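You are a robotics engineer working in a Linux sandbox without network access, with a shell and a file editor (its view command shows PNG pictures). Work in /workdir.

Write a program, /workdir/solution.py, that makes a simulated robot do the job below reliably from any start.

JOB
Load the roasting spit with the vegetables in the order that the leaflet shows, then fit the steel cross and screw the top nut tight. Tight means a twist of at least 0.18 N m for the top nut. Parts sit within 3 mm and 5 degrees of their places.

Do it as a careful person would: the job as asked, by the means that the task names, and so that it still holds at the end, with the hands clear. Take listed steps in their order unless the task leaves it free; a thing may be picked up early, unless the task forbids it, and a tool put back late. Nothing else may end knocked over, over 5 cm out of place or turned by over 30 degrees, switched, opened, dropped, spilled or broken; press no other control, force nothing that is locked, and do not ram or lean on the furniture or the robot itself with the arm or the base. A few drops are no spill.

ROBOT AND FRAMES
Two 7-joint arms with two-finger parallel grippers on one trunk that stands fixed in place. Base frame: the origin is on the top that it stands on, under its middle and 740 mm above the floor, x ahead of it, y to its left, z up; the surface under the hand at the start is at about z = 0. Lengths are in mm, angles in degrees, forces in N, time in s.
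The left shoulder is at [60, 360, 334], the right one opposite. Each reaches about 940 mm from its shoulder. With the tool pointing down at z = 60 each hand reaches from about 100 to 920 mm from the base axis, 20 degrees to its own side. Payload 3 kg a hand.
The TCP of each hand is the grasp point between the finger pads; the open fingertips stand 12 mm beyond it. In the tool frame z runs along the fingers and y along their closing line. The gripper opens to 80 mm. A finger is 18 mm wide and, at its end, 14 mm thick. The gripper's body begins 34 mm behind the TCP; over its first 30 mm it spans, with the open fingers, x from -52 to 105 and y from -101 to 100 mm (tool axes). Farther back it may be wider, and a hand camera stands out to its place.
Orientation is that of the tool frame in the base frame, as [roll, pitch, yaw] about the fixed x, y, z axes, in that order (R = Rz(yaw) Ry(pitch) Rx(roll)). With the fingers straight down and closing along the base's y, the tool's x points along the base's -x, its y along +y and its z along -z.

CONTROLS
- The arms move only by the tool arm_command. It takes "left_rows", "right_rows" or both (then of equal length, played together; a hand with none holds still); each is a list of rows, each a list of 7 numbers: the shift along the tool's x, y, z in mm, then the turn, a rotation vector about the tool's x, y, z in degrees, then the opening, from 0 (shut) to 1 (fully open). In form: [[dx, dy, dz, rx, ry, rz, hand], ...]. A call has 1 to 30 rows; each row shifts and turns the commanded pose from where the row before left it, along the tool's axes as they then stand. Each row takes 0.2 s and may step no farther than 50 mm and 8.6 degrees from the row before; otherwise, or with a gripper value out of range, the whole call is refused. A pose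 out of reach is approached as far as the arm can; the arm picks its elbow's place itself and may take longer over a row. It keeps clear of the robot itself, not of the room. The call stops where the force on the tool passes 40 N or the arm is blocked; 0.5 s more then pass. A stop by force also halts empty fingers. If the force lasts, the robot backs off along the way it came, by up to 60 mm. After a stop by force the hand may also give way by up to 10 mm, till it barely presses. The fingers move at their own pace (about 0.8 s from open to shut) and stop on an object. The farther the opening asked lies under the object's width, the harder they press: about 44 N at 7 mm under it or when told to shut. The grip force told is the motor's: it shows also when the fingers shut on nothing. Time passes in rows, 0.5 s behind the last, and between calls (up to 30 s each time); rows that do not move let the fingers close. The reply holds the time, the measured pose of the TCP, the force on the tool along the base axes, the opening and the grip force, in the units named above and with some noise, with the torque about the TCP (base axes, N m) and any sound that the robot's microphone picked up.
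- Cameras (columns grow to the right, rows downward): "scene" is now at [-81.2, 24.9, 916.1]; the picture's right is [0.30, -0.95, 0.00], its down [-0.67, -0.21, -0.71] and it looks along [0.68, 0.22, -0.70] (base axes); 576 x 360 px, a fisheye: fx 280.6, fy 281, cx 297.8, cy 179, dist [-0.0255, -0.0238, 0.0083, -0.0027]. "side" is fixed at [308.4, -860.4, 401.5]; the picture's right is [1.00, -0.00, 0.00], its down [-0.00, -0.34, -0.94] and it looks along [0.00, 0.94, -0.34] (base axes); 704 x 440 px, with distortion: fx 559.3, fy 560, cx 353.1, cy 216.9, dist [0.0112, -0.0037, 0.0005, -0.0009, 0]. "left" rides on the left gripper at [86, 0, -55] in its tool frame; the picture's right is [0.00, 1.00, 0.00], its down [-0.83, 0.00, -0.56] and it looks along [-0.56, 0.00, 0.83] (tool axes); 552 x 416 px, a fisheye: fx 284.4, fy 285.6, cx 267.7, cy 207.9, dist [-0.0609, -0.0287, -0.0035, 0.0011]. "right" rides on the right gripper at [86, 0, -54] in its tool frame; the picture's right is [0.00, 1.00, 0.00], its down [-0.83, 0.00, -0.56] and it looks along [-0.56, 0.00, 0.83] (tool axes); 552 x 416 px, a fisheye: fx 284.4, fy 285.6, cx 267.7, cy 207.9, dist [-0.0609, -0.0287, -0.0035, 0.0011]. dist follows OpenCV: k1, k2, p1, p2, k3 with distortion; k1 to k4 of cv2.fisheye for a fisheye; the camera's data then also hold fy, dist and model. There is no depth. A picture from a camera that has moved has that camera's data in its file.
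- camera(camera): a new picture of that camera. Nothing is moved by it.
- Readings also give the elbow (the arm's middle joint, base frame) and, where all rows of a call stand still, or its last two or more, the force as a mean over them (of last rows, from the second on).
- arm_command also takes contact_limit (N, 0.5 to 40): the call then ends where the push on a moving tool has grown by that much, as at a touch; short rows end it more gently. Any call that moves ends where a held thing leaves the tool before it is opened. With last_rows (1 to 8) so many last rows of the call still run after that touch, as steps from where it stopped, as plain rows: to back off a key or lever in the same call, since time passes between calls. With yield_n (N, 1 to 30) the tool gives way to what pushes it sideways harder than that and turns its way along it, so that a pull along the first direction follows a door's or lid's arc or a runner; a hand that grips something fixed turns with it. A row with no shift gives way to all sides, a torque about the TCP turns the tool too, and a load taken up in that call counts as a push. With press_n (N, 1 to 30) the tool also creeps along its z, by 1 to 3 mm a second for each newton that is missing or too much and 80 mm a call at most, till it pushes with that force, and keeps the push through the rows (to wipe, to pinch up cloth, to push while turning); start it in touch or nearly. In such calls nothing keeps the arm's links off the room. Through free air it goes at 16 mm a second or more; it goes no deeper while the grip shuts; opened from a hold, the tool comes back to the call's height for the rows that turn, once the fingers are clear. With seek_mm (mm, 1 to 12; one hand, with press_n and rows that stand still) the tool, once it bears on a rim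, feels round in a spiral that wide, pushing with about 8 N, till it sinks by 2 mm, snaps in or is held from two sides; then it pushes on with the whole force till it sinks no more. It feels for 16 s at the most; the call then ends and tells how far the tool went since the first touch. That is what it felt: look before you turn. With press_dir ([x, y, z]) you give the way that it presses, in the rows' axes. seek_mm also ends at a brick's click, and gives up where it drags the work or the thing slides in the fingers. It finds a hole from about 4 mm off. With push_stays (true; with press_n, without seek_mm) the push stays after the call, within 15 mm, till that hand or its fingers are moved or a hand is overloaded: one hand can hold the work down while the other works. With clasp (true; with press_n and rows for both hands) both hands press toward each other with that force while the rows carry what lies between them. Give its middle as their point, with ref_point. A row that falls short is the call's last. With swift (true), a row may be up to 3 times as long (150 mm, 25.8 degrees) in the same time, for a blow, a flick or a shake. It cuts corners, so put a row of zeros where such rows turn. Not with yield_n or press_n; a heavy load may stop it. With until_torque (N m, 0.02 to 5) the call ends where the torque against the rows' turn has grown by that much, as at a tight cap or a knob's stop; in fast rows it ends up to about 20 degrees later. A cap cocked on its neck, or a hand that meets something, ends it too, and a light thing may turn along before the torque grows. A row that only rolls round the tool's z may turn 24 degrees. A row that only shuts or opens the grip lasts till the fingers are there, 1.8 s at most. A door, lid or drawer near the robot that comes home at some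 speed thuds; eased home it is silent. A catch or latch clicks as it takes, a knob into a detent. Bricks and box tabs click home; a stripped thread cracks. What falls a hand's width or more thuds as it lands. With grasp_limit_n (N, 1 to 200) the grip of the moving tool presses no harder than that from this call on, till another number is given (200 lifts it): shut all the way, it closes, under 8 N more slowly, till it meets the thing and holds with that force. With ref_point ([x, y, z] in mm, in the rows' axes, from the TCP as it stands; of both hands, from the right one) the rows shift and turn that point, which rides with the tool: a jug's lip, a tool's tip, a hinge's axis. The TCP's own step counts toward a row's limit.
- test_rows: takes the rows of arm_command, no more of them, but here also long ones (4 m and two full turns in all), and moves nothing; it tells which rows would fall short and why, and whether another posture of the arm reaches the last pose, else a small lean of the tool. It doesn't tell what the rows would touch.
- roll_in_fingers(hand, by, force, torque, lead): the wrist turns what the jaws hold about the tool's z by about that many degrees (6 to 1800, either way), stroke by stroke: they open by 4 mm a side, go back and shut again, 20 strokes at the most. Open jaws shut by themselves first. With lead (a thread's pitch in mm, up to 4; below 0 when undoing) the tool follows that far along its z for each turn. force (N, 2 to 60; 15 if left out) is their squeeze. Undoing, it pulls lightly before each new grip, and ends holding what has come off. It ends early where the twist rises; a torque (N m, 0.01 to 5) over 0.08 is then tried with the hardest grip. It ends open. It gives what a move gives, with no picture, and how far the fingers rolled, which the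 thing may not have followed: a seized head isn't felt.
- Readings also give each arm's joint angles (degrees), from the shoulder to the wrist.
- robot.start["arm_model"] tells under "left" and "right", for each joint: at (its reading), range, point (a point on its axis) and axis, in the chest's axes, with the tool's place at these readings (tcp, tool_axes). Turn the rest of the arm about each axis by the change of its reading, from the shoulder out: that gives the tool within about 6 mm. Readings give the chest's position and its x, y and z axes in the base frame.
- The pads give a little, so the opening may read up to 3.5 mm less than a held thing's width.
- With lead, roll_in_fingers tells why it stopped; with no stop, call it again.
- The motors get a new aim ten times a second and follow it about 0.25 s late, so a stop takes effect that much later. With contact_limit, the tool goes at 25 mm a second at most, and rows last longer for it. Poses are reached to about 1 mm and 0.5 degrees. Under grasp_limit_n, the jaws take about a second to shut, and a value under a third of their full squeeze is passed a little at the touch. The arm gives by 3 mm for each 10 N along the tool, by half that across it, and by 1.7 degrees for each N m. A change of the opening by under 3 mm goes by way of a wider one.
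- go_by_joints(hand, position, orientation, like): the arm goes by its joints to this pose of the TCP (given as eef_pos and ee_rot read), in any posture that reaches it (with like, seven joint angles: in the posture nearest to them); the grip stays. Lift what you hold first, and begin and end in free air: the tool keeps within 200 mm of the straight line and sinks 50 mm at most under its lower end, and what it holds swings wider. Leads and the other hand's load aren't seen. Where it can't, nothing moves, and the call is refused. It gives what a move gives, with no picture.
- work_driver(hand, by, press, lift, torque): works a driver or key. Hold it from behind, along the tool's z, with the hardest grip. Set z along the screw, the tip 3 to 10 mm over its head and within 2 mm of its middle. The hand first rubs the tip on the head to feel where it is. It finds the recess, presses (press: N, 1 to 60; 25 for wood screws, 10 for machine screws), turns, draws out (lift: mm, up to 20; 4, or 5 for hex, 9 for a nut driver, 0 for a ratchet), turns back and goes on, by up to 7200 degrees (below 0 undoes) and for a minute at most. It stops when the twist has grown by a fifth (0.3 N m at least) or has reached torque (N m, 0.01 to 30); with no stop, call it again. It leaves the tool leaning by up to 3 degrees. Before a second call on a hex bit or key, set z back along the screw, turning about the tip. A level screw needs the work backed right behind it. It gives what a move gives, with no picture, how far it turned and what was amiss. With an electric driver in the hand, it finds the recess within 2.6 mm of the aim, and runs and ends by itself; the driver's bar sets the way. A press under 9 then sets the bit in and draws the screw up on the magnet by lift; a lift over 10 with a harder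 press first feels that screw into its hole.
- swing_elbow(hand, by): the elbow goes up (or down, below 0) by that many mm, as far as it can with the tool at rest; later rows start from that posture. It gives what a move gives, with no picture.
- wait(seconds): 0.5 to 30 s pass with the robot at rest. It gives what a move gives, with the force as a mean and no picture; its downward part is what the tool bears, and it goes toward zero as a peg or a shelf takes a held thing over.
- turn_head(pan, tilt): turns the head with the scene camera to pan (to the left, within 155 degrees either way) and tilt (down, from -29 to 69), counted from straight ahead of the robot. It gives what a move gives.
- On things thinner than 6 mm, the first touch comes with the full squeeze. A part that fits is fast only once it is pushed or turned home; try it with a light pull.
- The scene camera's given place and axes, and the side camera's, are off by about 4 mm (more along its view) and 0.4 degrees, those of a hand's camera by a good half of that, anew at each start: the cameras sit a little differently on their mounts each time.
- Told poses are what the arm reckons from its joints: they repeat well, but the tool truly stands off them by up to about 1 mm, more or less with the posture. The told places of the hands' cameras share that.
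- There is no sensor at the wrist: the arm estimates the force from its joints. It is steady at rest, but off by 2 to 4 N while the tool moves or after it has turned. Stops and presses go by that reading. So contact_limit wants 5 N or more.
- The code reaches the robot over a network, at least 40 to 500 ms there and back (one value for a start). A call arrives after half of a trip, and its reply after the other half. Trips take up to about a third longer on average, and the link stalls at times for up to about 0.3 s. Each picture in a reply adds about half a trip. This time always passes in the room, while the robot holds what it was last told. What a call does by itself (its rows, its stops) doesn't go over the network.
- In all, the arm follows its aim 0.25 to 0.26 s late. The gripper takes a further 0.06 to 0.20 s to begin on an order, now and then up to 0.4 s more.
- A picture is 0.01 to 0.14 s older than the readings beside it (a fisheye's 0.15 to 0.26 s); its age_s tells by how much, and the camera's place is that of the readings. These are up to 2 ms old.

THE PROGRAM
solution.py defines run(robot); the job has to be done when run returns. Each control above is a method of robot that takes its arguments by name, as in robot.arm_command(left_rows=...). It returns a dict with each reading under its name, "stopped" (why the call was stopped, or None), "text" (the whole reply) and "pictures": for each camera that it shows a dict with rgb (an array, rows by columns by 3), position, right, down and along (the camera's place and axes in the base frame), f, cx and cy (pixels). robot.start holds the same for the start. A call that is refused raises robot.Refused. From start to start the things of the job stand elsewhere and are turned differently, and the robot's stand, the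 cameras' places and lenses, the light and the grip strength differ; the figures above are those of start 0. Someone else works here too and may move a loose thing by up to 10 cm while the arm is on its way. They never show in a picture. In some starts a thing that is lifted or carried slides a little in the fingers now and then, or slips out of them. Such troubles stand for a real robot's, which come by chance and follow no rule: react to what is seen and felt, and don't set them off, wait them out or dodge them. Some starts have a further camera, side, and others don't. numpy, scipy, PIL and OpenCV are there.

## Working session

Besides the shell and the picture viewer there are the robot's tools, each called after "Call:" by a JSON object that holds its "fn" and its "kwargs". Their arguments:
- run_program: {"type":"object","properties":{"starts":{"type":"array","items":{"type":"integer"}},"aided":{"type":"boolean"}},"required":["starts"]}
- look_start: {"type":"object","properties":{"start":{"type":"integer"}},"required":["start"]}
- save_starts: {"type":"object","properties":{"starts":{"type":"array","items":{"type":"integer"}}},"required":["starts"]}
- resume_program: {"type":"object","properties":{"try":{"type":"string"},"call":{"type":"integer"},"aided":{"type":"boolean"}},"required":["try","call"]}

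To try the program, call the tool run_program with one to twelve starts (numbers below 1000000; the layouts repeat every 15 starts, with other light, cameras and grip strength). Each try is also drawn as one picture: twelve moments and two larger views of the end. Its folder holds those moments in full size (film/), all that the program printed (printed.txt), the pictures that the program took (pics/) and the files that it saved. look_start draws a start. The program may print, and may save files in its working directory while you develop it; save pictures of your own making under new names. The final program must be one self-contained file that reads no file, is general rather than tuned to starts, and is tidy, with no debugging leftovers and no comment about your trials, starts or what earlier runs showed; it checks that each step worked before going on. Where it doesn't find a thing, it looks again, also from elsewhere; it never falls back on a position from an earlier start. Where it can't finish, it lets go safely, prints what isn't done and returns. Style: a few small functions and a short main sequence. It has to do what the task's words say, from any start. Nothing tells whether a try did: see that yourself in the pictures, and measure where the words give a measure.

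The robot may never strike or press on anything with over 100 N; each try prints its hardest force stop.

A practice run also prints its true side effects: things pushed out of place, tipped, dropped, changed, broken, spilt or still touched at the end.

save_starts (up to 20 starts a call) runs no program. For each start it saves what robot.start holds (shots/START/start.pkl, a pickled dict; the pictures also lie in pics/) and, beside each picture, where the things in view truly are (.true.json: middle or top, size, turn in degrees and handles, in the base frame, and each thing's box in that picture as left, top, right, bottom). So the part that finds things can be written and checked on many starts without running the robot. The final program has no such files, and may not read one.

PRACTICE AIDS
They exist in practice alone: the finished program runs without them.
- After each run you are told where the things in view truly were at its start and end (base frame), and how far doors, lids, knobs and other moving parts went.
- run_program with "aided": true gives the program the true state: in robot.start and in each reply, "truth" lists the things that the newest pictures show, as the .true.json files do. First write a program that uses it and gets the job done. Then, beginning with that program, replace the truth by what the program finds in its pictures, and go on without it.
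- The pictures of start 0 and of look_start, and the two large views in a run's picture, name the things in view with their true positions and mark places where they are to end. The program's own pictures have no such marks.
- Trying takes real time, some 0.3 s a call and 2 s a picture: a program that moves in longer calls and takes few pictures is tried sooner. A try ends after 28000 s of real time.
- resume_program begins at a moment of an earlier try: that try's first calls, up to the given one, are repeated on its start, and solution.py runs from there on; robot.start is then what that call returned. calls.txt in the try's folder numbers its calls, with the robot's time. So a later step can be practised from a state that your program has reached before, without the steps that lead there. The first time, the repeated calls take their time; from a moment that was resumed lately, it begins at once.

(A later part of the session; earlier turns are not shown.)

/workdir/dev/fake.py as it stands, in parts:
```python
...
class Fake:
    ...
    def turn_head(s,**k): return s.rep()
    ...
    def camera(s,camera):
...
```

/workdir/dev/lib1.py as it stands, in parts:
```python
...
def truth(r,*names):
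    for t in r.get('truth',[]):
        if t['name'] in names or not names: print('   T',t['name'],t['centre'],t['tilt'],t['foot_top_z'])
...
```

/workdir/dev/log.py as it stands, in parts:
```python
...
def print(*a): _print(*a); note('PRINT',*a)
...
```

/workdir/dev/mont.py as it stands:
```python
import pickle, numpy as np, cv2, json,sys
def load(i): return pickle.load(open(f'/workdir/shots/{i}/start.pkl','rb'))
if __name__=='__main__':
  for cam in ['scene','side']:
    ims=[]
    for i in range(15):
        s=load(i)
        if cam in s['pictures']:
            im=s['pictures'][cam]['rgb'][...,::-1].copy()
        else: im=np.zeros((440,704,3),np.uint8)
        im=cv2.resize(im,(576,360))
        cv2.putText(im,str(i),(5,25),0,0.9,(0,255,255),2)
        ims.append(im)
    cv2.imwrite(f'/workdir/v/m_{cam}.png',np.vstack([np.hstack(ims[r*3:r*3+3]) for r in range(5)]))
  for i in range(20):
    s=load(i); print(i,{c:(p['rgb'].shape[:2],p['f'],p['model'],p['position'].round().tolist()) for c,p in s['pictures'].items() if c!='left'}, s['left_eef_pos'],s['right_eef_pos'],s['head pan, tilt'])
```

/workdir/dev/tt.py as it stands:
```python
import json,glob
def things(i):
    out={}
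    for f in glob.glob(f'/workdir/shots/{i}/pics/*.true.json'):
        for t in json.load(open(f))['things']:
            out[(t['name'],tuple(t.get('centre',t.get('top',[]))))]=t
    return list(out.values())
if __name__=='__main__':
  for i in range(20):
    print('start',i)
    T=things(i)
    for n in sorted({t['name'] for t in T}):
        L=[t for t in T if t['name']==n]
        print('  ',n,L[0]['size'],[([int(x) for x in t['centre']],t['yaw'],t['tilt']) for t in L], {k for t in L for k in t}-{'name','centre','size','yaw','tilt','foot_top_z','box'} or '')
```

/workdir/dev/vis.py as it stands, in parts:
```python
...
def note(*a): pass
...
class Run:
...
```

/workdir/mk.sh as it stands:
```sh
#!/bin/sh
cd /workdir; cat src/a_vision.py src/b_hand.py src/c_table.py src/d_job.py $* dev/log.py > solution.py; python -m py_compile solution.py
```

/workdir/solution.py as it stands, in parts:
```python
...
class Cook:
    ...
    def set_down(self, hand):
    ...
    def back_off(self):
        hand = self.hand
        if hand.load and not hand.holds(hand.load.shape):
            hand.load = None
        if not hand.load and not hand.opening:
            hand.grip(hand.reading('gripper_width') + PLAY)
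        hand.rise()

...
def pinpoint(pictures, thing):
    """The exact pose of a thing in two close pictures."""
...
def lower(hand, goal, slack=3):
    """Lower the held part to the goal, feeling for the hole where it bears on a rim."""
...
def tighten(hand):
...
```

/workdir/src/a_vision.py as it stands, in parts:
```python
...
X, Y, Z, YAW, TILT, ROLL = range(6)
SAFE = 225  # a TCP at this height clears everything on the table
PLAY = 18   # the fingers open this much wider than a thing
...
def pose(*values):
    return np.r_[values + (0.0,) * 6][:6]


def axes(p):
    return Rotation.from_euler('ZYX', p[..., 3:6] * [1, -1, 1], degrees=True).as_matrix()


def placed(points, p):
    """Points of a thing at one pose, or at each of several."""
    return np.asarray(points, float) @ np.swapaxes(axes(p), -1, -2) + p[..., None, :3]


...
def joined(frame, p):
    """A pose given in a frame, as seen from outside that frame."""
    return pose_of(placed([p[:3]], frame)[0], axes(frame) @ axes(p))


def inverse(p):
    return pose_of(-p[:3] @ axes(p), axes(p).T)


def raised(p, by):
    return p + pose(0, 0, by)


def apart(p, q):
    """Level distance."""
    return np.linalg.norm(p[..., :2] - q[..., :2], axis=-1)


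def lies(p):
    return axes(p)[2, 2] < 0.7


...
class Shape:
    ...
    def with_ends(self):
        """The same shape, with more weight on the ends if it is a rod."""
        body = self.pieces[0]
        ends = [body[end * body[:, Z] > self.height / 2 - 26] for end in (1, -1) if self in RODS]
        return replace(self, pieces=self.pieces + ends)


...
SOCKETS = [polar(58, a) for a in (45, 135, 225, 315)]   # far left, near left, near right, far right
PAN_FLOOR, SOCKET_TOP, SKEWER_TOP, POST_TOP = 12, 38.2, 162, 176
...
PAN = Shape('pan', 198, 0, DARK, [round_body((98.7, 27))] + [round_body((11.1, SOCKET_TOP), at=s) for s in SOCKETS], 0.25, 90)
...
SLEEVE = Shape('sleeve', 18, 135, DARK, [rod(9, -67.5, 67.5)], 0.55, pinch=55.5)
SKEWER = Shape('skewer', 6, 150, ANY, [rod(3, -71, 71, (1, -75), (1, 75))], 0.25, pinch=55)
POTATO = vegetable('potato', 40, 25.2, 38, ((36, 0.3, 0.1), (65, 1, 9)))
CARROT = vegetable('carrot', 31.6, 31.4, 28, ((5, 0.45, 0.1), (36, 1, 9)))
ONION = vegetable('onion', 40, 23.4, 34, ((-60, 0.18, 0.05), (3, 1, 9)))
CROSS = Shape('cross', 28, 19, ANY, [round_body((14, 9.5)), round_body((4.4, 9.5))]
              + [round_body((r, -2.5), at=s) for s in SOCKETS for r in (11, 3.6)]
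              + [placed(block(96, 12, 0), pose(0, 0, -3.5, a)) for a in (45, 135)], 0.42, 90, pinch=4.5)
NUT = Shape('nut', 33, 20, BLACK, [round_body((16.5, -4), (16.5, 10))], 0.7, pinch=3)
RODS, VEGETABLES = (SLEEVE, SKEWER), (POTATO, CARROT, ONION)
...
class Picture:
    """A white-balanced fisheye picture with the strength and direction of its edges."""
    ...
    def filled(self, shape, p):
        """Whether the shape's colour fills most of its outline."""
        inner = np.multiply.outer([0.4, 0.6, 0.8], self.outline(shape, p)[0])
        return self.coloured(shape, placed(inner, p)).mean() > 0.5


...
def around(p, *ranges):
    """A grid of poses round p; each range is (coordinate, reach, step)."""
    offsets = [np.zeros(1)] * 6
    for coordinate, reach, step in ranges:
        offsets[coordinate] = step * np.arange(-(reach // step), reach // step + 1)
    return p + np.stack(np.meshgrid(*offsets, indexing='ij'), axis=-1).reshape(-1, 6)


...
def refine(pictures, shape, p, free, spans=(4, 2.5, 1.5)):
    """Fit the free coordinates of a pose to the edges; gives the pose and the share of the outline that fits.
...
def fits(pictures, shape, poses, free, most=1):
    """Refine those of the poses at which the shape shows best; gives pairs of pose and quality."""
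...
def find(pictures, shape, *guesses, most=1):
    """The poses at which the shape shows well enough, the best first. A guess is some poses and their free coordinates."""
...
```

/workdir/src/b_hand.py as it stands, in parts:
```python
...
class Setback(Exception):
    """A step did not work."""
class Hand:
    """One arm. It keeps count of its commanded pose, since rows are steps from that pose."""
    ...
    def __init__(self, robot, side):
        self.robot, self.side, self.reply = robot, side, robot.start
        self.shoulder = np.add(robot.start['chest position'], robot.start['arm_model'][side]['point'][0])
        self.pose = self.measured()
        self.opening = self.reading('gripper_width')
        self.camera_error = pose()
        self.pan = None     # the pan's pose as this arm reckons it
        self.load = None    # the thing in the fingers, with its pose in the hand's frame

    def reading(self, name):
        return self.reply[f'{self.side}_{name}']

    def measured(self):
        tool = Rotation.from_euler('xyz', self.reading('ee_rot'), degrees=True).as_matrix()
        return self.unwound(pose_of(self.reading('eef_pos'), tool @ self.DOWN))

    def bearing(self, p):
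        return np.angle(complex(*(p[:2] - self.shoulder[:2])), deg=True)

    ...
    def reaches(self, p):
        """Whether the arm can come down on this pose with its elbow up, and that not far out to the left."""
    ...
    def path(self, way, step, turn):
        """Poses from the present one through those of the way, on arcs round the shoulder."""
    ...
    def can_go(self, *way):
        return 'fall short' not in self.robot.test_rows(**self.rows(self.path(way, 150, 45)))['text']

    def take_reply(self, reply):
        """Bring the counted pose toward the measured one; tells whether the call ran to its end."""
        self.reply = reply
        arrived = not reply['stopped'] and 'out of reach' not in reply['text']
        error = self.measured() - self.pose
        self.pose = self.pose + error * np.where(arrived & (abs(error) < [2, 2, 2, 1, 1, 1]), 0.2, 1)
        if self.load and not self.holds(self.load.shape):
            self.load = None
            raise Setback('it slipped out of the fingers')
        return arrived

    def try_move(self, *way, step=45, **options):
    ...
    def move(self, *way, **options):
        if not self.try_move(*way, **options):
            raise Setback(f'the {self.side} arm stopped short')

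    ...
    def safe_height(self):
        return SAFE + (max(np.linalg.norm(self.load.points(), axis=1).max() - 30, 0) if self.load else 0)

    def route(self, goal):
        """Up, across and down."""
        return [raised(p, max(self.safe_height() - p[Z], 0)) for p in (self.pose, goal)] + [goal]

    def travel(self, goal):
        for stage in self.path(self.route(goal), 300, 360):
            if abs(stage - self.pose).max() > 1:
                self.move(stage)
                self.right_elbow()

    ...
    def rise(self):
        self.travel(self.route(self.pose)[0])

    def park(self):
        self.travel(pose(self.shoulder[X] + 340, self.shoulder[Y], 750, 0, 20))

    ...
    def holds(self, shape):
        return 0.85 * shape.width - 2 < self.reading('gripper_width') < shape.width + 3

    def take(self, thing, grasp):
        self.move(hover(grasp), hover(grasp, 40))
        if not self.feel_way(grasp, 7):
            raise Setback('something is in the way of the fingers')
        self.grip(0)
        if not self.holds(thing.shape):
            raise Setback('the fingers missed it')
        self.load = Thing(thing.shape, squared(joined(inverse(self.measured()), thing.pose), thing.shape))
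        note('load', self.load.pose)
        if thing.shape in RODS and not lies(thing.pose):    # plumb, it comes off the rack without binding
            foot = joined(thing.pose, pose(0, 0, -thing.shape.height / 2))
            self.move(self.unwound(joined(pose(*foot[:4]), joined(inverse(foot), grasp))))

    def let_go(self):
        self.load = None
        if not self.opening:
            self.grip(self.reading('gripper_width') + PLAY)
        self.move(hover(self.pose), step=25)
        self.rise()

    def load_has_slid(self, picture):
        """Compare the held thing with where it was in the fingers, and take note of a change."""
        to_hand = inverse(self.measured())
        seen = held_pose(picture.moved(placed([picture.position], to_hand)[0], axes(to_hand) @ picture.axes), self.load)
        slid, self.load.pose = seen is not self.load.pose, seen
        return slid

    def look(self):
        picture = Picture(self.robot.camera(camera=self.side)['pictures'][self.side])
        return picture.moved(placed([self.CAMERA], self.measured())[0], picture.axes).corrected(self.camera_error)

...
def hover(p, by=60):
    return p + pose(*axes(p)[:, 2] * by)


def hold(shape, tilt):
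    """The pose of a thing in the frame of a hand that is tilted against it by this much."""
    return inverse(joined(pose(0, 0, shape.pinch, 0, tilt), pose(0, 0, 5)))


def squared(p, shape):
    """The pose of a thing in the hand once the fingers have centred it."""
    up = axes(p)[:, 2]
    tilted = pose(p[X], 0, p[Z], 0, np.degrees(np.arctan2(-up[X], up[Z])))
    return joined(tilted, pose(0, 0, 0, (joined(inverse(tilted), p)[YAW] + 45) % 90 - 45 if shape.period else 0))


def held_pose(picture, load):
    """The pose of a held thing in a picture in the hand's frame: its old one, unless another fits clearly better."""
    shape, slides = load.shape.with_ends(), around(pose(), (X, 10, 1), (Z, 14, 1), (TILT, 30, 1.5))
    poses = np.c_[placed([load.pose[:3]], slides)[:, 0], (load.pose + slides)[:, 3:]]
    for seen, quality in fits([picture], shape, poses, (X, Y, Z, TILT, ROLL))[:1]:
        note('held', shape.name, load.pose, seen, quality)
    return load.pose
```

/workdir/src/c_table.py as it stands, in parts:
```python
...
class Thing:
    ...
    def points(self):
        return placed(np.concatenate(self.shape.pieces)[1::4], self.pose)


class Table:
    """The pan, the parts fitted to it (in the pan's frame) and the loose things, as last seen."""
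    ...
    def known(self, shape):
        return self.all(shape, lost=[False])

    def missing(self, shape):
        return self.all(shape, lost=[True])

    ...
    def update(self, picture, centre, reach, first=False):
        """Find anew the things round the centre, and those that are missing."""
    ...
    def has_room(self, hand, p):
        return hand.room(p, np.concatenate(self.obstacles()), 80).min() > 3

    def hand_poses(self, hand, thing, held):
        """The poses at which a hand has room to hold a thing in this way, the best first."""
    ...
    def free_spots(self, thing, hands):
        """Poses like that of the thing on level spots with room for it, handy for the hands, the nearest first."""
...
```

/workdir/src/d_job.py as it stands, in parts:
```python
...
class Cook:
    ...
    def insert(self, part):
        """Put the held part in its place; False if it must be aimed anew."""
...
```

```bash
cd /workdir && cat dev/fake.py && cat dev/vis.py && ls runs | head -80 && ls dev
```

```text
import sys,os,time; sys.path.insert(0,'/workdir/dev'); os.makedirs('/tmp/fk/%d'%os.getpid(),exist_ok=True); os.chdir('/tmp/fk/%d'%os.getpid())
from mont import load as load_start
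from tt import things
exec(compile(open('/workdir/solution.py').read(),'/workdir/solution.py','exec'))
EX={0:((424,-297,80),(250,-200,10),(233,-335)),1:((398,-317,83),(204,-228,33),(239,-348)),11:((425,-259,93),(202,-217,12),(292,-404)),13:((424,-297,76),(212,-208,-24),(320,-338)),14:((402,-306,93),(261,-260,9),(160,-260)),2:((419,-268,80),(167,-229,2),(264,-321)),3:((398,-254,99),(194,-211,-25),(221,-337)),4:((425,-176,89),(183,-227,25),(241,-338)),5:((434,-299,93),(293,-205,-1),(364,-325)),6:((411,-273,76),(141,-92,4),(205,-296)),7:((430,20,93),(249,47,-8),(252,-73)),8:((411,28,74),(225,71,-21),(196,-72)),9:((401,-86,86),(210,-35,26),(172,-145))}
COL=dict(pan=(30,40,70),board=(70,150,70),rack=(170,110,50),sleeve=(30,28,26),skewer=(130,130,130),potato=(190,150,60),carrot=(230,120,20),onion=(110,20,60),cross=(150,150,150),nut=(30,30,30))
class Fake:
    class Refused(Exception): pass
    def __init__(s,i):
        s.start=load_start(i); T=things(i); s.st={k:v for k,v in s.start.items() if k.startswith(('left','right'))}; s.clock=0
        g=lambda n:[np.array(t['centre']) for t in T if n in t['name']]
        pan=[t for t in T if 'pan' in t['name']][0]; s.pan=pose(*pan['centre'][:2],0,pan['yaw']+90)
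        on=np.array(sorted(g('onion'),key=lambda p:p[1])); d=(on[-1]-on[0]); yaw=np.degrees(np.arctan2(d[1],d[0])); back=np.r_[polar(74,yaw+90),0]
        s.T=[Thing(BOARD,pose(*(on.mean(0)+back)[:2],4,yaw))]
        for k,sh in enumerate((ONION,CARROT,POTATO)):
            for o in on:
                p=o+k*back; c=[x for x in g(sh.name) if apart(x,p)<30]; s.T.append(Thing(sh,pose(*(c[0] if c else p)[:2],8+sh.height/2)))
        r,c,n=EX.get(i,EX[0]); r=pose(r[0],r[1],17,r[2]+180)
        s.T+=[Thing(RACK,r),Thing(CROSS,pose(*c[:2],9.5,c[2])),Thing(NUT,pose(*n,10)),Thing(SLEEVE,joined(r,pose(82,0,84.5)))]+[Thing(SKEWER,joined(r,pose(x,0,64,0,1,1))) for x in(-85,-45,-5,35)]
        s.held={}; s.lifts=0; s.hook=lambda s,h:None
    def tool(s,h): return Rotation.from_euler('xyz',s.st[h+'_ee_rot'],degrees=True).as_matrix()
    def hp(s,h): return pose_of(s.st[h+'_eef_pos'],s.tool(h)@Hand.DOWN)
    def rep(s,text='',stopped=None): return dict(s.st,text=text,stopped=stopped,clock=s.clock)
    def turn_head(s,**k): return s.rep()
    wait=turn_head
    def test_rows(s,**k):
        assert all(len(v)<=30 for v in k.values()); return dict(text='')
    def roll_in_fingers(s,hand,**k):
        t,_=s.held.pop(hand); t.pose[Z]=176; s.st[hand+'_gripper_width']=41; return s.rep('stopped: the twist at the wrist rose to the torque asked for')
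    def arm_command(s,**k):
        h='left' if 'left_rows' in k else 'right'; rows=np.array(k[h+'_rows']); assert len(rows)<=30
        for r in rows:
            assert np.linalg.norm(r[:3])<=50 and np.linalg.norm(r[3:6])<=8.6 and 0<=r[6]<=1
            R=s.tool(h); s.st[h+'_eef_pos']=(s.st[h+'_eef_pos']+R@r[:3]).round(2).tolist(); s.st[h+'_ee_rot']=(Rotation.from_matrix(R)*Rotation.from_rotvec(r[3:6],degrees=True)).as_euler('xyz',degrees=True).round(2).tolist(); s.clock+=.2
            p=s.hp(h)
            if r[6]==0 and h not in s.held and s.st[h+'_gripper_width']>0:
                for t in s.T:
                    l=joined(inverse(t.pose),p)
                    if t.shape not in(BOARD,RACK) and np.hypot(*l[:2])<12 and abs(l[Z])<t.shape.height/2+5: s.held[h]=(t,joined(inverse(p),t.pose)); s.lifts+=1
            if h in s.held and r[6]>0:
                t=s.held.pop(h)[0]
                if apart(t.pose,s.pan)<90: t.pose[Z]=t.shape.height/2+(12 if t.shape in RACK_SLOTS else max([38.2]+[o.pose[Z]+o.shape.height/2 for o in s.T if o is not t and o.shape is not SKEWER and apart(o.pose,t.pose)<5]))
            s.st[h+'_gripper_width']=s.held[h][0].shape.width-1 if h in s.held else r[6]*80
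            if h in s.held:
                s.held[h][0].pose=joined(p,s.held[h][1])
                if s.hook(s,h): s.st[h+'_gripper_width']=0; return s.rep(stopped='the thing left the tool')
        s.clock+=.5; return s.rep()
    def camera(s,camera):
        d=dict(s.start['pictures'][camera])
        if camera=='scene': A=axes(pose(0,0,0,10,24))@np.array([[0,-1,0],[-1,0,0],[0,0,-1.]]); d['position']=np.array([-20,0,900.])
        else:
            A=s.tool(camera)@np.array([[0,1,0],[-.83,0,-.56],[-.56,0,.83]]).T; d['position']=placed([Hand.CAMERA],s.hp(camera))[0]
        d['right'],d['down'],d['along']=A.T; pic=Picture(d); im=np.full(d['rgb'].shape,215,np.uint8); polys=[]
        for t in s.T+[Thing(replace(PAN,pieces=PAN.pieces+[POST]),s.pan)]:
            for j,pc in enumerate(t.shape.pieces):
                w=placed(pc,t.pose); px=pic.project(w); c=np.array(COL[t.shape.name])*(1 if j==0 else 1.3 if j%2 else .6)
                if t.shape.name=='pan' and j: c=(170,170,170)
                polys.append((w[:,2].max()+j*.01,cv2.convexHull(np.int32(np.c_[px.real,px.imag]*16*3+16)),c))
        im=im.repeat(3,0).repeat(3,1)
        for _,p,c in sorted(polys,key=lambda x:x[0]): cv2.fillConvexPoly(im,p,[float(x) for x in c],8,4)
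        d['rgb']=np.uint8(np.clip(cv2.resize(im,None,fx=1/3,fy=1/3,interpolation=cv2.INTER_AREA)+np.random.randn(*d['rgb'].shape)*3,0,255)); return dict(pictures={camera:d},text='')
if __name__=='__main__':
    for i in map(int,sys.argv[1:]):
        f=Fake(i); t=time.time(); _out.clear(); run(f); os.rename('log.txt',f'../log{i}.txt'); _print('layout',i,'clock %.0f'%f.clock,'lifts',f.lifts,'cpu %.0f'%(time.time()-t))
import sys,pickle,glob,time; sys.path.insert(0,'/workdir/dev')
for _f in ('a_vision','b_hand','c_table'): exec(compile(open(f'/workdir/src/{_f}.py').read(),f'/workdir/src/{_f}.py','exec'))
from cam import nice,tile
def note(*a): pass
from mont import load
from tt import things
np.set_printoptions(precision=2, suppress=True, linewidth=170)
def canvas(d,s=2): return cv2.resize(nice(d['rgb']),None,fx=s,fy=s,interpolation=cv2.INTER_CUBIC)
def draw(im,pic,shape,p,s=2,col=(0,255,0),txt=None):
    px,_=pic.trace(pic.outline(shape,p),p)
    for q in px: cv2.circle(im,(int((q.real+.5)*s),int((q.imag+.5)*s)),1 if s>2 else 0,col,-1)
    if txt: q=px.mean(); cv2.putText(im,txt,(int(q.real*s)+5,int(q.imag*s)),0,.4,(0,255,255),1)
import json,os
class Run:
    def __init__(s,d):
        s.d=d if d.startswith('/') else '/workdir/runs/'+d; s.log=pickle.load(open(s.d+'/log.pkl','rb'))
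        fs=sorted([f for f in glob.glob(s.d+'/pics/*.png') if not os.path.basename(f).startswith('000_')],key=lambda f:int(os.path.basename(f).split('_')[0]))
        cams=[l for l in s.log if l[1]=='camera']; assert len(fs)==len(cams),(len(fs),len(cams))
        s.files={l[0]:f for l,f in zip(cams,fs)}; s.truth={l[0]:l[3].get('truth',[]) for l in cams}; s.looks={l[0]:l[3] for l in s.log if l[1]=='look'}; s.ns=list(s.files)
    def data(s,n):
        d=json.load(open(s.files[n][:-4]+'.json')); d['rgb']=cv2.imread(s.files[n])[...,::-1].copy(); return d
    def pic(s,n):
        d=s.data(n); p=Picture(d); p.data=d
        if n in s.looks: p=p.moved(s.looks[n]['position'],s.looks[n]['axes']); p.hand=s.looks[n]['hand']
        return p
002_start0
003_start0
004_start0
005_start0
006_start0
007_start0
008_start1
008_start11
008_start13
008_start14
008_start2
008_start3
008_start4
008_start5
008_start6
008_start7
008_start8
008_start9
009_start0
009_start1
009_start2
009_start7
010_start0
010_start1
010_start3
010_start4
011_start15
011_start16
011_start18
011_start19
011_start20
011_start21
011_start23
011_start24
011_start25
011_start26
011_start27
011_start28
012_start21
a_vision_old.py
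ba1.py
ba2.py
c0.npy
cam.py
e1.py
e10.py
e11.py
e2.py
e3.py
e4.py
e5.py
e6.py
e7.py
e8.py
e9.py
elb.py
fake.py
hd.py
held.py
kin.py
lg.sh
lib0.py
lib1.py
log.py
mont.py
o1.py
o2.py
o3.py
picks.py
pics.py
pv.py
rod.py
show.py
t1.py
t10.py
t2.py
t3.py
t4.py
t5.py
t6.py
t7.py
t8.py
t9.py
tt.py
vis.py
```

View /workdir/start0/pics/000_scene.png

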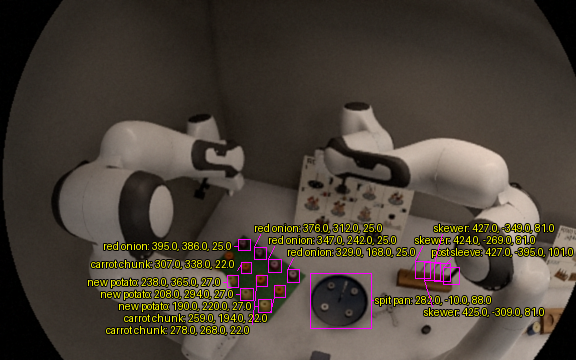

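```bash
cd /workdir && grep -n -A8 "def look_from" old/v1/b_hand.py; grep -l "roll" runs/011*/log.txt; f=$(grep -l " roll " runs/011*/log.txt | head -1); grep -n -A22 "INSERT nut" $f | cut -c1-330; cat dev/hd.py dev/elb.py
```

```text
149:    def look_from(self, views):
150-        """A picture from the first of the views that the arm reaches, or None."""
151-        for view in views:
152-            if self.reaches(view) and self.can_go(*self.route(view)):
153-                self.travel(view)
154-                return self.look()
155-        return None
runs/011_start23/log.txt
runs/011_start24/log.txt
runs/011_start26/log.txt
runs/011_start27/log.txt
876:INSERT nut [278.  269.  176.    6.4   0.    0. ] [278.  268.7 190.6  96.4  -0.1   0. ]
877-   #681 1278s/1870 arm_ r  [277.5, 269.0, 216.4] [179.8, -0.1, -83.6] F [0.7, 0.0, -0.1] Mz -0.04 w 32.6 31.8 q [52, 29, 21, 98, -12, 56, -18]
878-   #682 camera {'camera': 'right'}
879-held nut [ 0.3  0.  -7.6  0.   0.1  0. ] [-2.2 -0.  -8.4  0.   2.  -1.1] 0.45593502623557314
880-pan check [-0.   0.4  0.   0.   0.   0. ] 0.33194584181279635
881-   #683 1279s/1874 arm_ r  [278.0, 268.5, 201.6] [179.8, -0.1, -83.6] F [0.4, -0.3, 0.2] Mz 0.02 w 32.6 32.3 q [53, 30, 21, 99, -12, 54, -18]
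882-   #684 1281s/1878 arm_ r {'contact_limit': 9} [278.2, 268.0, 194.6] [179.8, -0.2, -83.6] F [0.1, 0.4, 0.8] Mz -0.05 w 32.6 32.2 q [53, 30, 21, 99, -13, 53, -18] stopped in row 4 (right hand): the force on the tool changed by as much as was asked; the commanded pose now lies on the row's line, as far along as the tool got
883-   #685 1286s/1893 arm_ r {'press_n': 8, 'seek_mm': 4} [278.2, 267.8, 194.5] [179.8, 0.5, -83.6] F [1.1, 6.0, -2.2] Mz 0.03 w 32.6 31.7 q [52, 30, 21, 100, -13, 52, -18] the right tool went since the first touch: [0.0, -0.1, 0.0] stopped in row 2 (right hand): it sank and bears again, or is held from two sides; the commanded
884-   #686 1287s/1897 arm_ r {'contact_limit': 9} [278.2, 267.9, 194.5] [179.9, 0.1, -83.6] F [0.6, 0.7, 5.3] Mz -0.07 w 32.6 32.0 q [52, 30, 21, 99, -13, 53, -18]
885-   #687 1288s/1901 arm_ r {'press_n': 6} [278.2, 267.9, 194.5] [-180.0, 0.1, -83.6] F [0.6, 0.6, 5.3] Mz -0.08 w 32.6 32.2 q [52, 30, 21, 99, -13, 53, -18]
886-   #688 1354s/2038 roll r {'hand': 'right', 'by': 1080, 'force': 20, 'torque': 0.3, 'lead': 1.25} [277.9, 269.2, 192.1] [180.0, 0.0, 146.1] F [4.0, -4.7, -0.1] Mz -0.01 w 51.0 0.0 q [66, 29, 6, 99, -4, 52, 107] fingers rolled: 1030.0 strokes: 7
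887-   #689 1417s/2184 roll r {'hand': 'right', 'by': 1080, 'force': 20, 'torque': 0.3, 'lead': 1.25} [277.9, 269.3, 188.6] [179.6, -0.4, 145.8] F [3.3, -4.7, -0.6] Mz -0.06 w 50.7 0.1 q [65, 29, 7, 100, -4, 51, 107] fingers rolled: 900.0 strokes: 6
888-   #690 1461s/2291 roll r {'hand': 'right', 'by': 1080, 'force': 20, 'torque': 0.3, 'lead': 1.25} [278.1, 269.1, 187.4] [-179.4, 0.1, 2.3] F [-1.3, -0.3, -0.7] Mz -0.12 w 50.4 0.0 q [34, 37, 43, 99, -30, 56, -94] fingers rolled: 235.0 strokes: 5 stopped: the twist at the wrist rose to the torque asked for
889-   #691 1462s/2293 arm_ r  [278.1, 269.1, 187.4] [-179.4, 0.1, 2.3] F [-1.3, -0.2, -0.8] Mz -0.09 w 50.4 0.2 q [34, 37, 43, 99, -30, 56, -94]
890-   #692 1464s/2295 arm_ r  [278.2, 268.6, 247.4] [-179.4, 0.1, 2.3] F [-0.8, 0.2, -1.5] Mz -0.24 w 50.4 0.0 q [32, 33, 46, 96, -26, 61, -96]
891-   #693 test_rows right every row is in reach
892-   #694 1466s/2297 arm_ r  [300.1, 269.3, 225.1] [-180.0, -0.2, 2.3] F [-2.1, 0.1, -0.3] Mz -0.12 w 50.4 0.1 q [33, 36, 44, 95, -28, 61, -97]
893-   #695 camera {'camera': 'right'}
894-seated [ 1.3  0.4  0.  -1.1  0.   0. ] 0.4040724499747808 True
895-   #696 1472s/2305 arm_ r  [381.3, -243.8, 749.8] [179.8, 20.1, -159.8] F [1.1, -3.3, -0.1] Mz -0.04 w 50.4 0.0 q [-21, -36, 18, 90, 20, 104, -17]
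import sys,re,numpy as np,glob
np.set_printoptions(precision=1,suppress=True)
A={}
for f in sorted(glob.glob('/workdir/runs/'+sys.argv[1]+'/log.txt')):
    n=0
    for l in open(f):
        if l.startswith('   #'): n=l.split()[0]
        if l.startswith('held'):
            a,b=[np.array(x.split(),float) for x in re.findall(r'\[(.*?)\]',l)]; q=float(l.split()[-1]); A.setdefault(l.split()[1],[]).append(np.r_[b-a,q*10])
            if abs(b-a).max()>3.2 or q<.35: print(f.split('/')[-2],n,l.split()[1],a[4],b-a,round(q,2))
for k,v in A.items(): print(k,len(v),np.median(v,0),np.std(v,0))
import sys,pickle,numpy as np
for d in sys.argv[1:]:
    L=pickle.load(open(f'/workdir/runs/{d}/log.pkl','rb'))
    for h in('left','right'):
        r=[(l[0],l[3][h+'_elbow'],l[3][h+'_joint angles'],l[3][h+'_eef_pos']) for l in L if l[1]!='look' and h+'_elbow' in l[3]]
        m=min(r,key=lambda x:x[1][2]); q=max(r,key=lambda x:abs(x[2][2]))
        print(d,h,'lowest',m,'\n     maxq3',q)
```

```bash
cd /workdir && grep -h "^pan " runs/011_start26/log.txt | head -30; cat runs/011_start26/printed.txt | head; ls runs/011_start26; python - <<'E'
import sys; sys.path.insert(0,'dev')
from vis import *
r=Run('011_start26')
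last=None
for n in r.ns:
    for t in r.truth[n]:
        if 'pan' in t['name'] and (t['centre'],t['yaw'])!=last: last=(t['centre'],t['yaw']); print(n,last)
E
```

```text
pan [317.3  -3.7   0.    0.2   0.    0.    4.6  -1.2  -5.1   1.9   1.   -0.1] 0.2075171663870967
pan [392.4 -41.7   0.    3.5   0.    0.    4.    0.3  -2.2   0.2   0.2  -0.3] 0.8587506557464955
pan [391.  -41.2   0.    4.1   0.    0.   -2.5   1.6  -6.2  -0.4  -0.5   0.3] 0.8206366647310827
pan check [ 0.3 -0.6  0.   0.   0.   0. ] 0.903267602658107
pan check [-0.   0.3  0.   0.   0.   0. ] 0.8755924158583592
pan check [-0.2  0.3  0.   0.   0.   0. ] 0.8626943065735225
pan check [-0.1  0.1  0.   0.   0.   0. ] 0.834561662473835
pan check [-0.1 -0.   0.   0.   0.   0. ] 0.7734879689164307
pan check [0.4 0.1 0.  0.  0.  0. ] 0.7497374889782321
pan check [0.1 0.2 0.  0.  0.  0. ] 0.6737378560150422
pan check [-0.1  0.   0.   0.   0.   0. ] 0.6227766578232015
pan check [-0.   0.1  0.   0.   0.   0. ] 0.4841396329526303
pan check [-0.  0.  0.  0.  0.  0.] 0.38848144486310227
pan check [0.3 0.  0.  0.  0.  0. ] 0.33865895338415625
pan check [ 0.  -0.1  0.   0.   0.   0. ] 0.37985637173557946
pan check [0.1 0.  0.  0.  0.  0. ] 0.3820158822741583
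pan check [0.6 0.2 0.  0.  0.  0. ] 0.31495509553692336
pan check [0.  0.1 0.  0.  0.  0. ] 0.26503788335033995
pan check [-0.1 -0.1  0.   0.   0.   0. ] 0.38222510862972053
pan check [0.2 0.  0.  0.  0.  0. ] 0.2963016715467589
pan check [ 0.1 -0.2  0.   0.   0.   0. ] 0.35378937897723545
pan check [ 0.1 -0.4  0.   0.   0.   0. ] 0.31772236176911095
456 onion: the onion is no longer where it was
463 onion: the onion is no longer where it was
calls.txt
film
film.png
log.pkl
log.txt
pics
printed.txt
solution.py
5 ([320.0, -4.0, 88.0], -88.0)
11 ([391.0, -41.0, 88.0], -86.0)
149 ([391.0, -42.0, 88.0], -86.0)
189 ([391.0, -41.0, 88.0], -86.0)
209 ([391.0, -42.0, 88.0], -86.0)
409 ([391.0, -41.0, 88.0], -86.0)
449 ([391.0, -42.0, 88.0], -86.0)
```

```bash
cd /workdir && python - <<'E'
import re
p='src/b_hand.py'; s=open(p).read()
s=s.replace("""        self.load = None    # the thing in the fingers, with its pose in the hand's frame
""","""        self.load = None    # the thing in the fingers
        self.held = None    # its pose in the hand's frame
        self.grasp = None   # the pose at which the hand took it
""")
s=s.replace("""        if self.load and not self.holds(self.load.shape):
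            self.load = None
            raise Setback('it slipped out of the fingers')
        return arrived
""","""        if self.load:
            self.load.pose = joined(self.pose, self.held)
            if not self.holds(self.load.shape):
                self.load = None
                raise Setback('it slipped out of the fingers')
        return arrived
""")
s=s.replace("""        return SAFE + (max(np.linalg.norm(self.load.points(), axis=1).max() - 30, 0) if self.load else 0)
""","""        return SAFE + (max(np.linalg.norm(self.held[:3]) + self.load.shape.height / 2 - 30, 0) if self.load else 0)
""")
s=s.replace("""        self.load = Thing(thing.shape, squared(joined(inverse(self.measured()), thing.pose), thing.shape))
        note('load', self.load.pose)
""","""        self.load, self.held, self.grasp = thing, squared(joined(inverse(self.measured()), thing.pose), thing.shape), grasp
        thing.lost = True
        note('load', self.held)
""")
s=s.replace("""        seen = held_pose(picture.moved(placed([picture.position], to_hand)[0], axes(to_hand) @ picture.axes), self.load)
        slid, self.load.pose = seen is not self.load.pose, seen
        return slid
""","""        seen = held_pose(picture.moved(placed([picture.position], to_hand)[0], axes(to_hand) @ picture.axes), self.load.shape, self.held)
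        slid, self.held = seen is not self.held, seen
        return slid
""")
s=s[:s.index('def held_pose')]+'''def held_pose(picture, shape, held):
    """The pose of a held thing in a picture in the hand's frame: its old one, unless another fits clearly better."""
    shape, slides = shape.with_ends(), around(pose(), (X, 10, 1), (Z, 14, 1), (TILT, 30, 1.5))
    poses = np.c_[placed([held[:3]], slides)[:, 0], (held + slides)[:, 3:]]
    for seen, quality in fits([picture], shape, poses, (X, Y, Z, TILT, ROLL))[:1]:
        note('held', shape.name, held, seen, quality)
    return held
'''
open(p,'w').write(s)
E
cat > src/d_job.py <<'E'


# ---------------------------------------------------------------- looking round

class Scout:
    """Finds the pan and the loose things with the cameras. One hand works at a time; the other is parked."""

    SPOTS = (20, 300), (20, -240), (0, 0), (-130, 130), (-130, -130), (150, 150), (150, -150), (0, 440), (0, -440)

    def __init__(self, robot):
        self.robot = robot
        self.hands = Hand(robot, 'left'), Hand(robot, 'right')
        self.hand = self.hands[0]
        self.table = Table([hand.shoulder for hand in self.hands])
        self.turns = itertools.cycle((0, 45, -45, 90, 20, -70))

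    def use(self, hand):
        if hand is not self.hand:
            self.hand.park()
        if hand.pan is not None and apart(hand.pan, self.table.pan) < 4:
            self.table.pan = hand.pan
        self.hand = hand
        return hand

    def look_round(self):
        for hand in self.hands:
            hand.park()
        self.spot_pan()
        for hand, spot in zip(self.hands, self.SPOTS):
            self.use(hand)
            self.measure_pan(calibrate=True)
            self.survey([hand], self.table.pan + pose(*spot), 0, first=True)

    def look_from(self, views):
        """A picture from the first of the views that the arm reaches, or None."""
        hand = self.hand
        for view in views:
            if hand.reaches(view) and self.table.has_room(hand, view) and hand.can_go(*hand.route(view)):
                hand.travel(view)
                return hand.look()
        return None

    def spot_pan(self):
        """Find the pan and the leaflet behind it roughly, with the head's camera."""
        for pan, tilt in (10, 66), (40, 58), (-20, 58):
            self.robot.turn_head(pan=pan, tilt=tilt)
            self.robot.wait(seconds=0.5)
            if self.table.find_pan(Picture(self.robot.camera(camera='scene')['pictures']['scene'])):
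                return
        raise Setback('the pan is not to be seen')

    def measure_pan(self, calibrate=False):
        """Fit the pan to pictures from several sides and, to calibrate, the mount of the hand's camera too."""
        hand, table, spit = self.hand, self.table, self.table.spit()
        for _ in range(3):
            pictures = [self.look_from(hand.view(table.pan, hand.bearing(table.pan) + yaw, t, aside, above) for t in (tilt, -35, 20))
                        for yaw, tilt, aside, above in ((0, -15, 0, 150), (-65, 0, 50, 0), (60, 0, -50, 0), (140, 0, 0, 0))]
            pictures = [picture for picture in pictures if picture]
            for pan in pictures and find(pictures[:1], spit, (around(table.pan, (X, 120, 4), (Y, 120, 4), (YAW, 45, 4)), (X, Y, YAW))):
                free = (X, Y, YAW, *range(6, 12 if calibrate else 6))
                fit, quality = refine(pictures, spit, np.r_[pan, pose()], free, (9, 6) * calibrate + (4, 2.5, 1.5, 1.5))
                note('pan', fit, quality, len(pictures))
                if quality > (0.65 if calibrate else PAN.least):
                    table.pan = hand.pan = fit[:6]
                    hand.camera_error = hand.camera_error + fit[6:]
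                    return
        raise Setback('the pan cannot be measured')

    def pan_has_moved(self, picture):
        seen, quality = refine([picture], self.table.spit(), self.table.pan, (X, Y))
        note('pan check', seen - self.table.pan, quality)
        moved = quality < PAN.least or apart(seen, self.table.pan) > 1.2
        if moved:
            self.measure_pan()
        return moved

    def survey(self, hands, centre, turn, first=False):
        """Look down on a part of the table with the first of the hands that can."""
        for hand in map(self.use, hands):
            picture = self.look_from(hand.view(centre, yaw, tilt, above=110) for yaw in (turn, hand.bearing(centre)) for tilt in (-20, 0, -35, 20))
            if picture:
                self.table.update(picture, centre, 260, first)
                return

    def search(self, shape, everywhere):
        """Look for the missing things of a kind where they were last and, if asked, all round the pan."""
        spots = [thing.pose for thing in self.table.missing(shape) if thing.pose[Z] > 0]
        for centre in spots + [self.table.pan + pose(*spot) for spot in self.SPOTS if everywhere]:
            if self.table.missing(shape):
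                hands = sorted(self.hands, key=lambda hand: apart(centre, hand.shoulder) - 250 * (hand is self.hand))
                self.survey(hands, centre, next(self.turns))

    def is_seated(self, part):
        hand, seat = self.hand, joined(self.table.pan, part.pose)
        for turn in 0, 70, -70:
            picture = self.look_from(hand.view(seat, hand.pose[YAW] + turn, tilt) for tilt in (0, -20, -35))
            if picture:
                seen, quality = refine([picture], part.shape, seat, (X, Y, YAW), (6, 4, 2.5, 1.5))
                note('seated', part.shape.name, seen - seat, quality, picture.filled(part.shape, seen))
                if quality > 0.3 and picture.filled(part.shape, seen):
                    return True
        return False


# ---------------------------------------------------------------- the job

def leaflet():
    """The parts in the leaflet's order, each at its place in the pan's frame."""
    def part(shape, at, foot):
        return Thing(shape, pose(*at, foot + shape.height / 2))

    parts = [part(SLEEVE, (0, 0), PAN_FLOOR)] + [part(SKEWER, socket, PAN_FLOOR) for socket in SOCKETS]
    for layer in range(3):
        for socket, stack in zip(SOCKETS, [(ONION, CARROT, POTATO), (POTATO, CARROT, ONION)] * 2):
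            parts.append(part(stack[layer], socket, SOCKET_TOP + sum(shape.height for shape in stack[:layer])))
    sleeve_top = PAN_FLOOR + SLEEVE.height
    return parts + [part(CROSS, (0, 0), sleeve_top), part(NUT, (0, 0), sleeve_top + CROSS.height)]


class Cook(Scout):
    """Fits the parts one by one. A part that cannot be fitted the way it was taken is first set down elsewhere."""

    TILTS = 0, -12, -24, -32, -40, -46, 40, 30, 20, -64, -54, 60, 80, -80   # of the hand against the part

    def fit(self, part):
        table, thing, misses = self.table, None, 0
        table.failed = []
        for _ in range(30):
            try:
                if self.hand.load:
                    thing, misses = self.hand.load, misses + 1
                    self.deliver(part, misses - 1)
                elif thing and apart(thing.pose, joined(table.pan, part.pose)) < 30 and self.is_seated(part):
                    table.loose.remove(thing)
                    table.fitted.append(part)
                    return
                else:
                    thing, misses = None, 0
                    self.pick(*self.choose(part))
            except Setback as setback:
                print(f'{part.shape.name}: {setback}')
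                self.hand.back_off()
        raise Setback(f'the {part.shape.name} could not be fitted')

    def grasps(self, part, things, direct):
        """Ways to take one of the things, the easiest first; if direct, only those in which it can be fitted."""
        for tilt, hand in itertools.product(self.TILTS, sorted(self.hands, key=lambda hand: hand is not self.hand)):
            held = hold(part.shape, tilt)
            if not direct or self.table.seatings(hand, part, held):
                for thing in sorted(things, key=lambda thing: apart(thing.pose, self.table.pan)):
                    yield from ((hand, thing, held, grasp) for grasp in self.table.hand_poses(hand, thing, held)[:3])

    def choose(self, part):
        for everywhere in False, True:
            self.search(part.shape, everywhere)
            for lying, direct in itertools.product((False, True), (True, False)):
                things = [thing for thing in self.table.known(part.shape) if lies(thing.pose) == lying]
                for hand, thing, held, grasp in self.grasps(part, things, direct) if things else ():
                    if self.use(hand).can_go(*hand.route(hover(grasp)), grasp):
                        return thing, held, grasp
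        raise Setback('none is within reach' if self.table.known(part.shape) else 'none is to be seen')

    def pick(self, thing, held, grasp):
        """Close in on a thing with one picture from aside and one from just above it, and take it."""
        hand, table = self.hand, self.table
        note('PICK', thing.shape.name, hand.side, thing.pose, grasp, held)
        hand.opening = thing.shape.width + PLAY
        views = [hand.view(thing.pose, grasp[YAW] - turn, grasp[TILT], aside) for turn, aside in ((20, 80), (-20, -80), (50, 0), (-50, 0), (0, 0))]
        for first in 0, 1:
            from_aside = self.look_from(views[first:] + [hand.route(hover(grasp))[1]]) or hand.look()
            table.update(from_aside, thing.pose, 130)
            if not thing.lost:
                break
        grasp = table.adjusted(hand, thing, held, grasp)
        hand.travel(hover(grasp))
        table.pinpoint([hand.look(), from_aside], thing)
        note('pinpoint', thing.pose, thing.lost)
        grasp = table.adjusted(hand, thing, held, grasp)
        table.failed.append(grasp)
        hand.take(thing, grasp)

    def deliver(self, part, misses):
        """Fit the held part, or set it down where it can be taken in a better way."""
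        hand = self.hand
        hand.rise()
        seat = hand.first_in_reach(self.table.seatings(hand, part, hand.held))
        rest = hand.first_in_reach(self.rests(part)) if seat is None or misses > 3 else None
        if seat is not None and rest is None:
            self.insert(part, seat, misses)
        else:
            note('SET DOWN', rest)
            self.table.failed.append(hand.grasp if rest is None else rest)
            hand.set_down(self.table.failed[-1])

    def rests(self, part):
        """Poses at which the hand can set its load down so that it can be taken again and fitted."""
        hand = self.hand
        for lean in (90,) if part.shape in RODS else (0, 16, 90) if part.shape in VEGETABLES else (0,):
            for spot in itertools.islice(self.table.free_spots(Thing(part.shape, pose(*hand.pose[:4], lean)), [hand]), 0, 300, 3):
                yield from (p for p in self.table.hand_poses(hand, Thing(part.shape, spot), hand.held)[:1]
                            if any(self.grasps(part, [Thing(part.shape, spot)], direct=True)))

    def insert(self, part, goal, misses):
        hand = self.hand
        note('INSERT', part.shape.name, hand.side, goal, hand.held)
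        foot = joined(joined(goal, hand.held), pose(0, 0, -part.shape.height / 2))
        above = raised(goal, mouth(part.shape) + 8 - foot[Z])
        hand.travel(raised(above, 15))
        picture = hand.look()
        if hand.load_has_slid(picture) or self.pan_has_moved(picture):
            return
        self.table.failed.append(goal)
        hand.move(above)
        hand.lower(goal, seek=min(4 + 2 * misses, 10))
        if part.shape is NUT:
            hand.tighten()
        hand.let_go()

    def clear_hands(self):
        hand = self.hand
        with contextlib.suppress(Setback, self.robot.Refused):
            if hand.load:
                hand.set_down(hand.grasp)
        with contextlib.suppress(Setback, self.robot.Refused):
            if hand.load:
                hand.let_go()
            hand.park()


def run(robot):
    cook, parts = Cook(robot), leaflet()
    try:
        cook.look_round()
        for part in parts:
            cook.fit(part)
        print('Done: the spit is loaded and its nut is tight.')
    except (Setback, robot.Refused) as trouble:
        print(f'Stopped: {trouble}. Not fitted:', ', '.join(part.shape.name for part in parts[len(cook.table.fitted):]))
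    cook.clear_hands()
E
```

```text
(no output)
```

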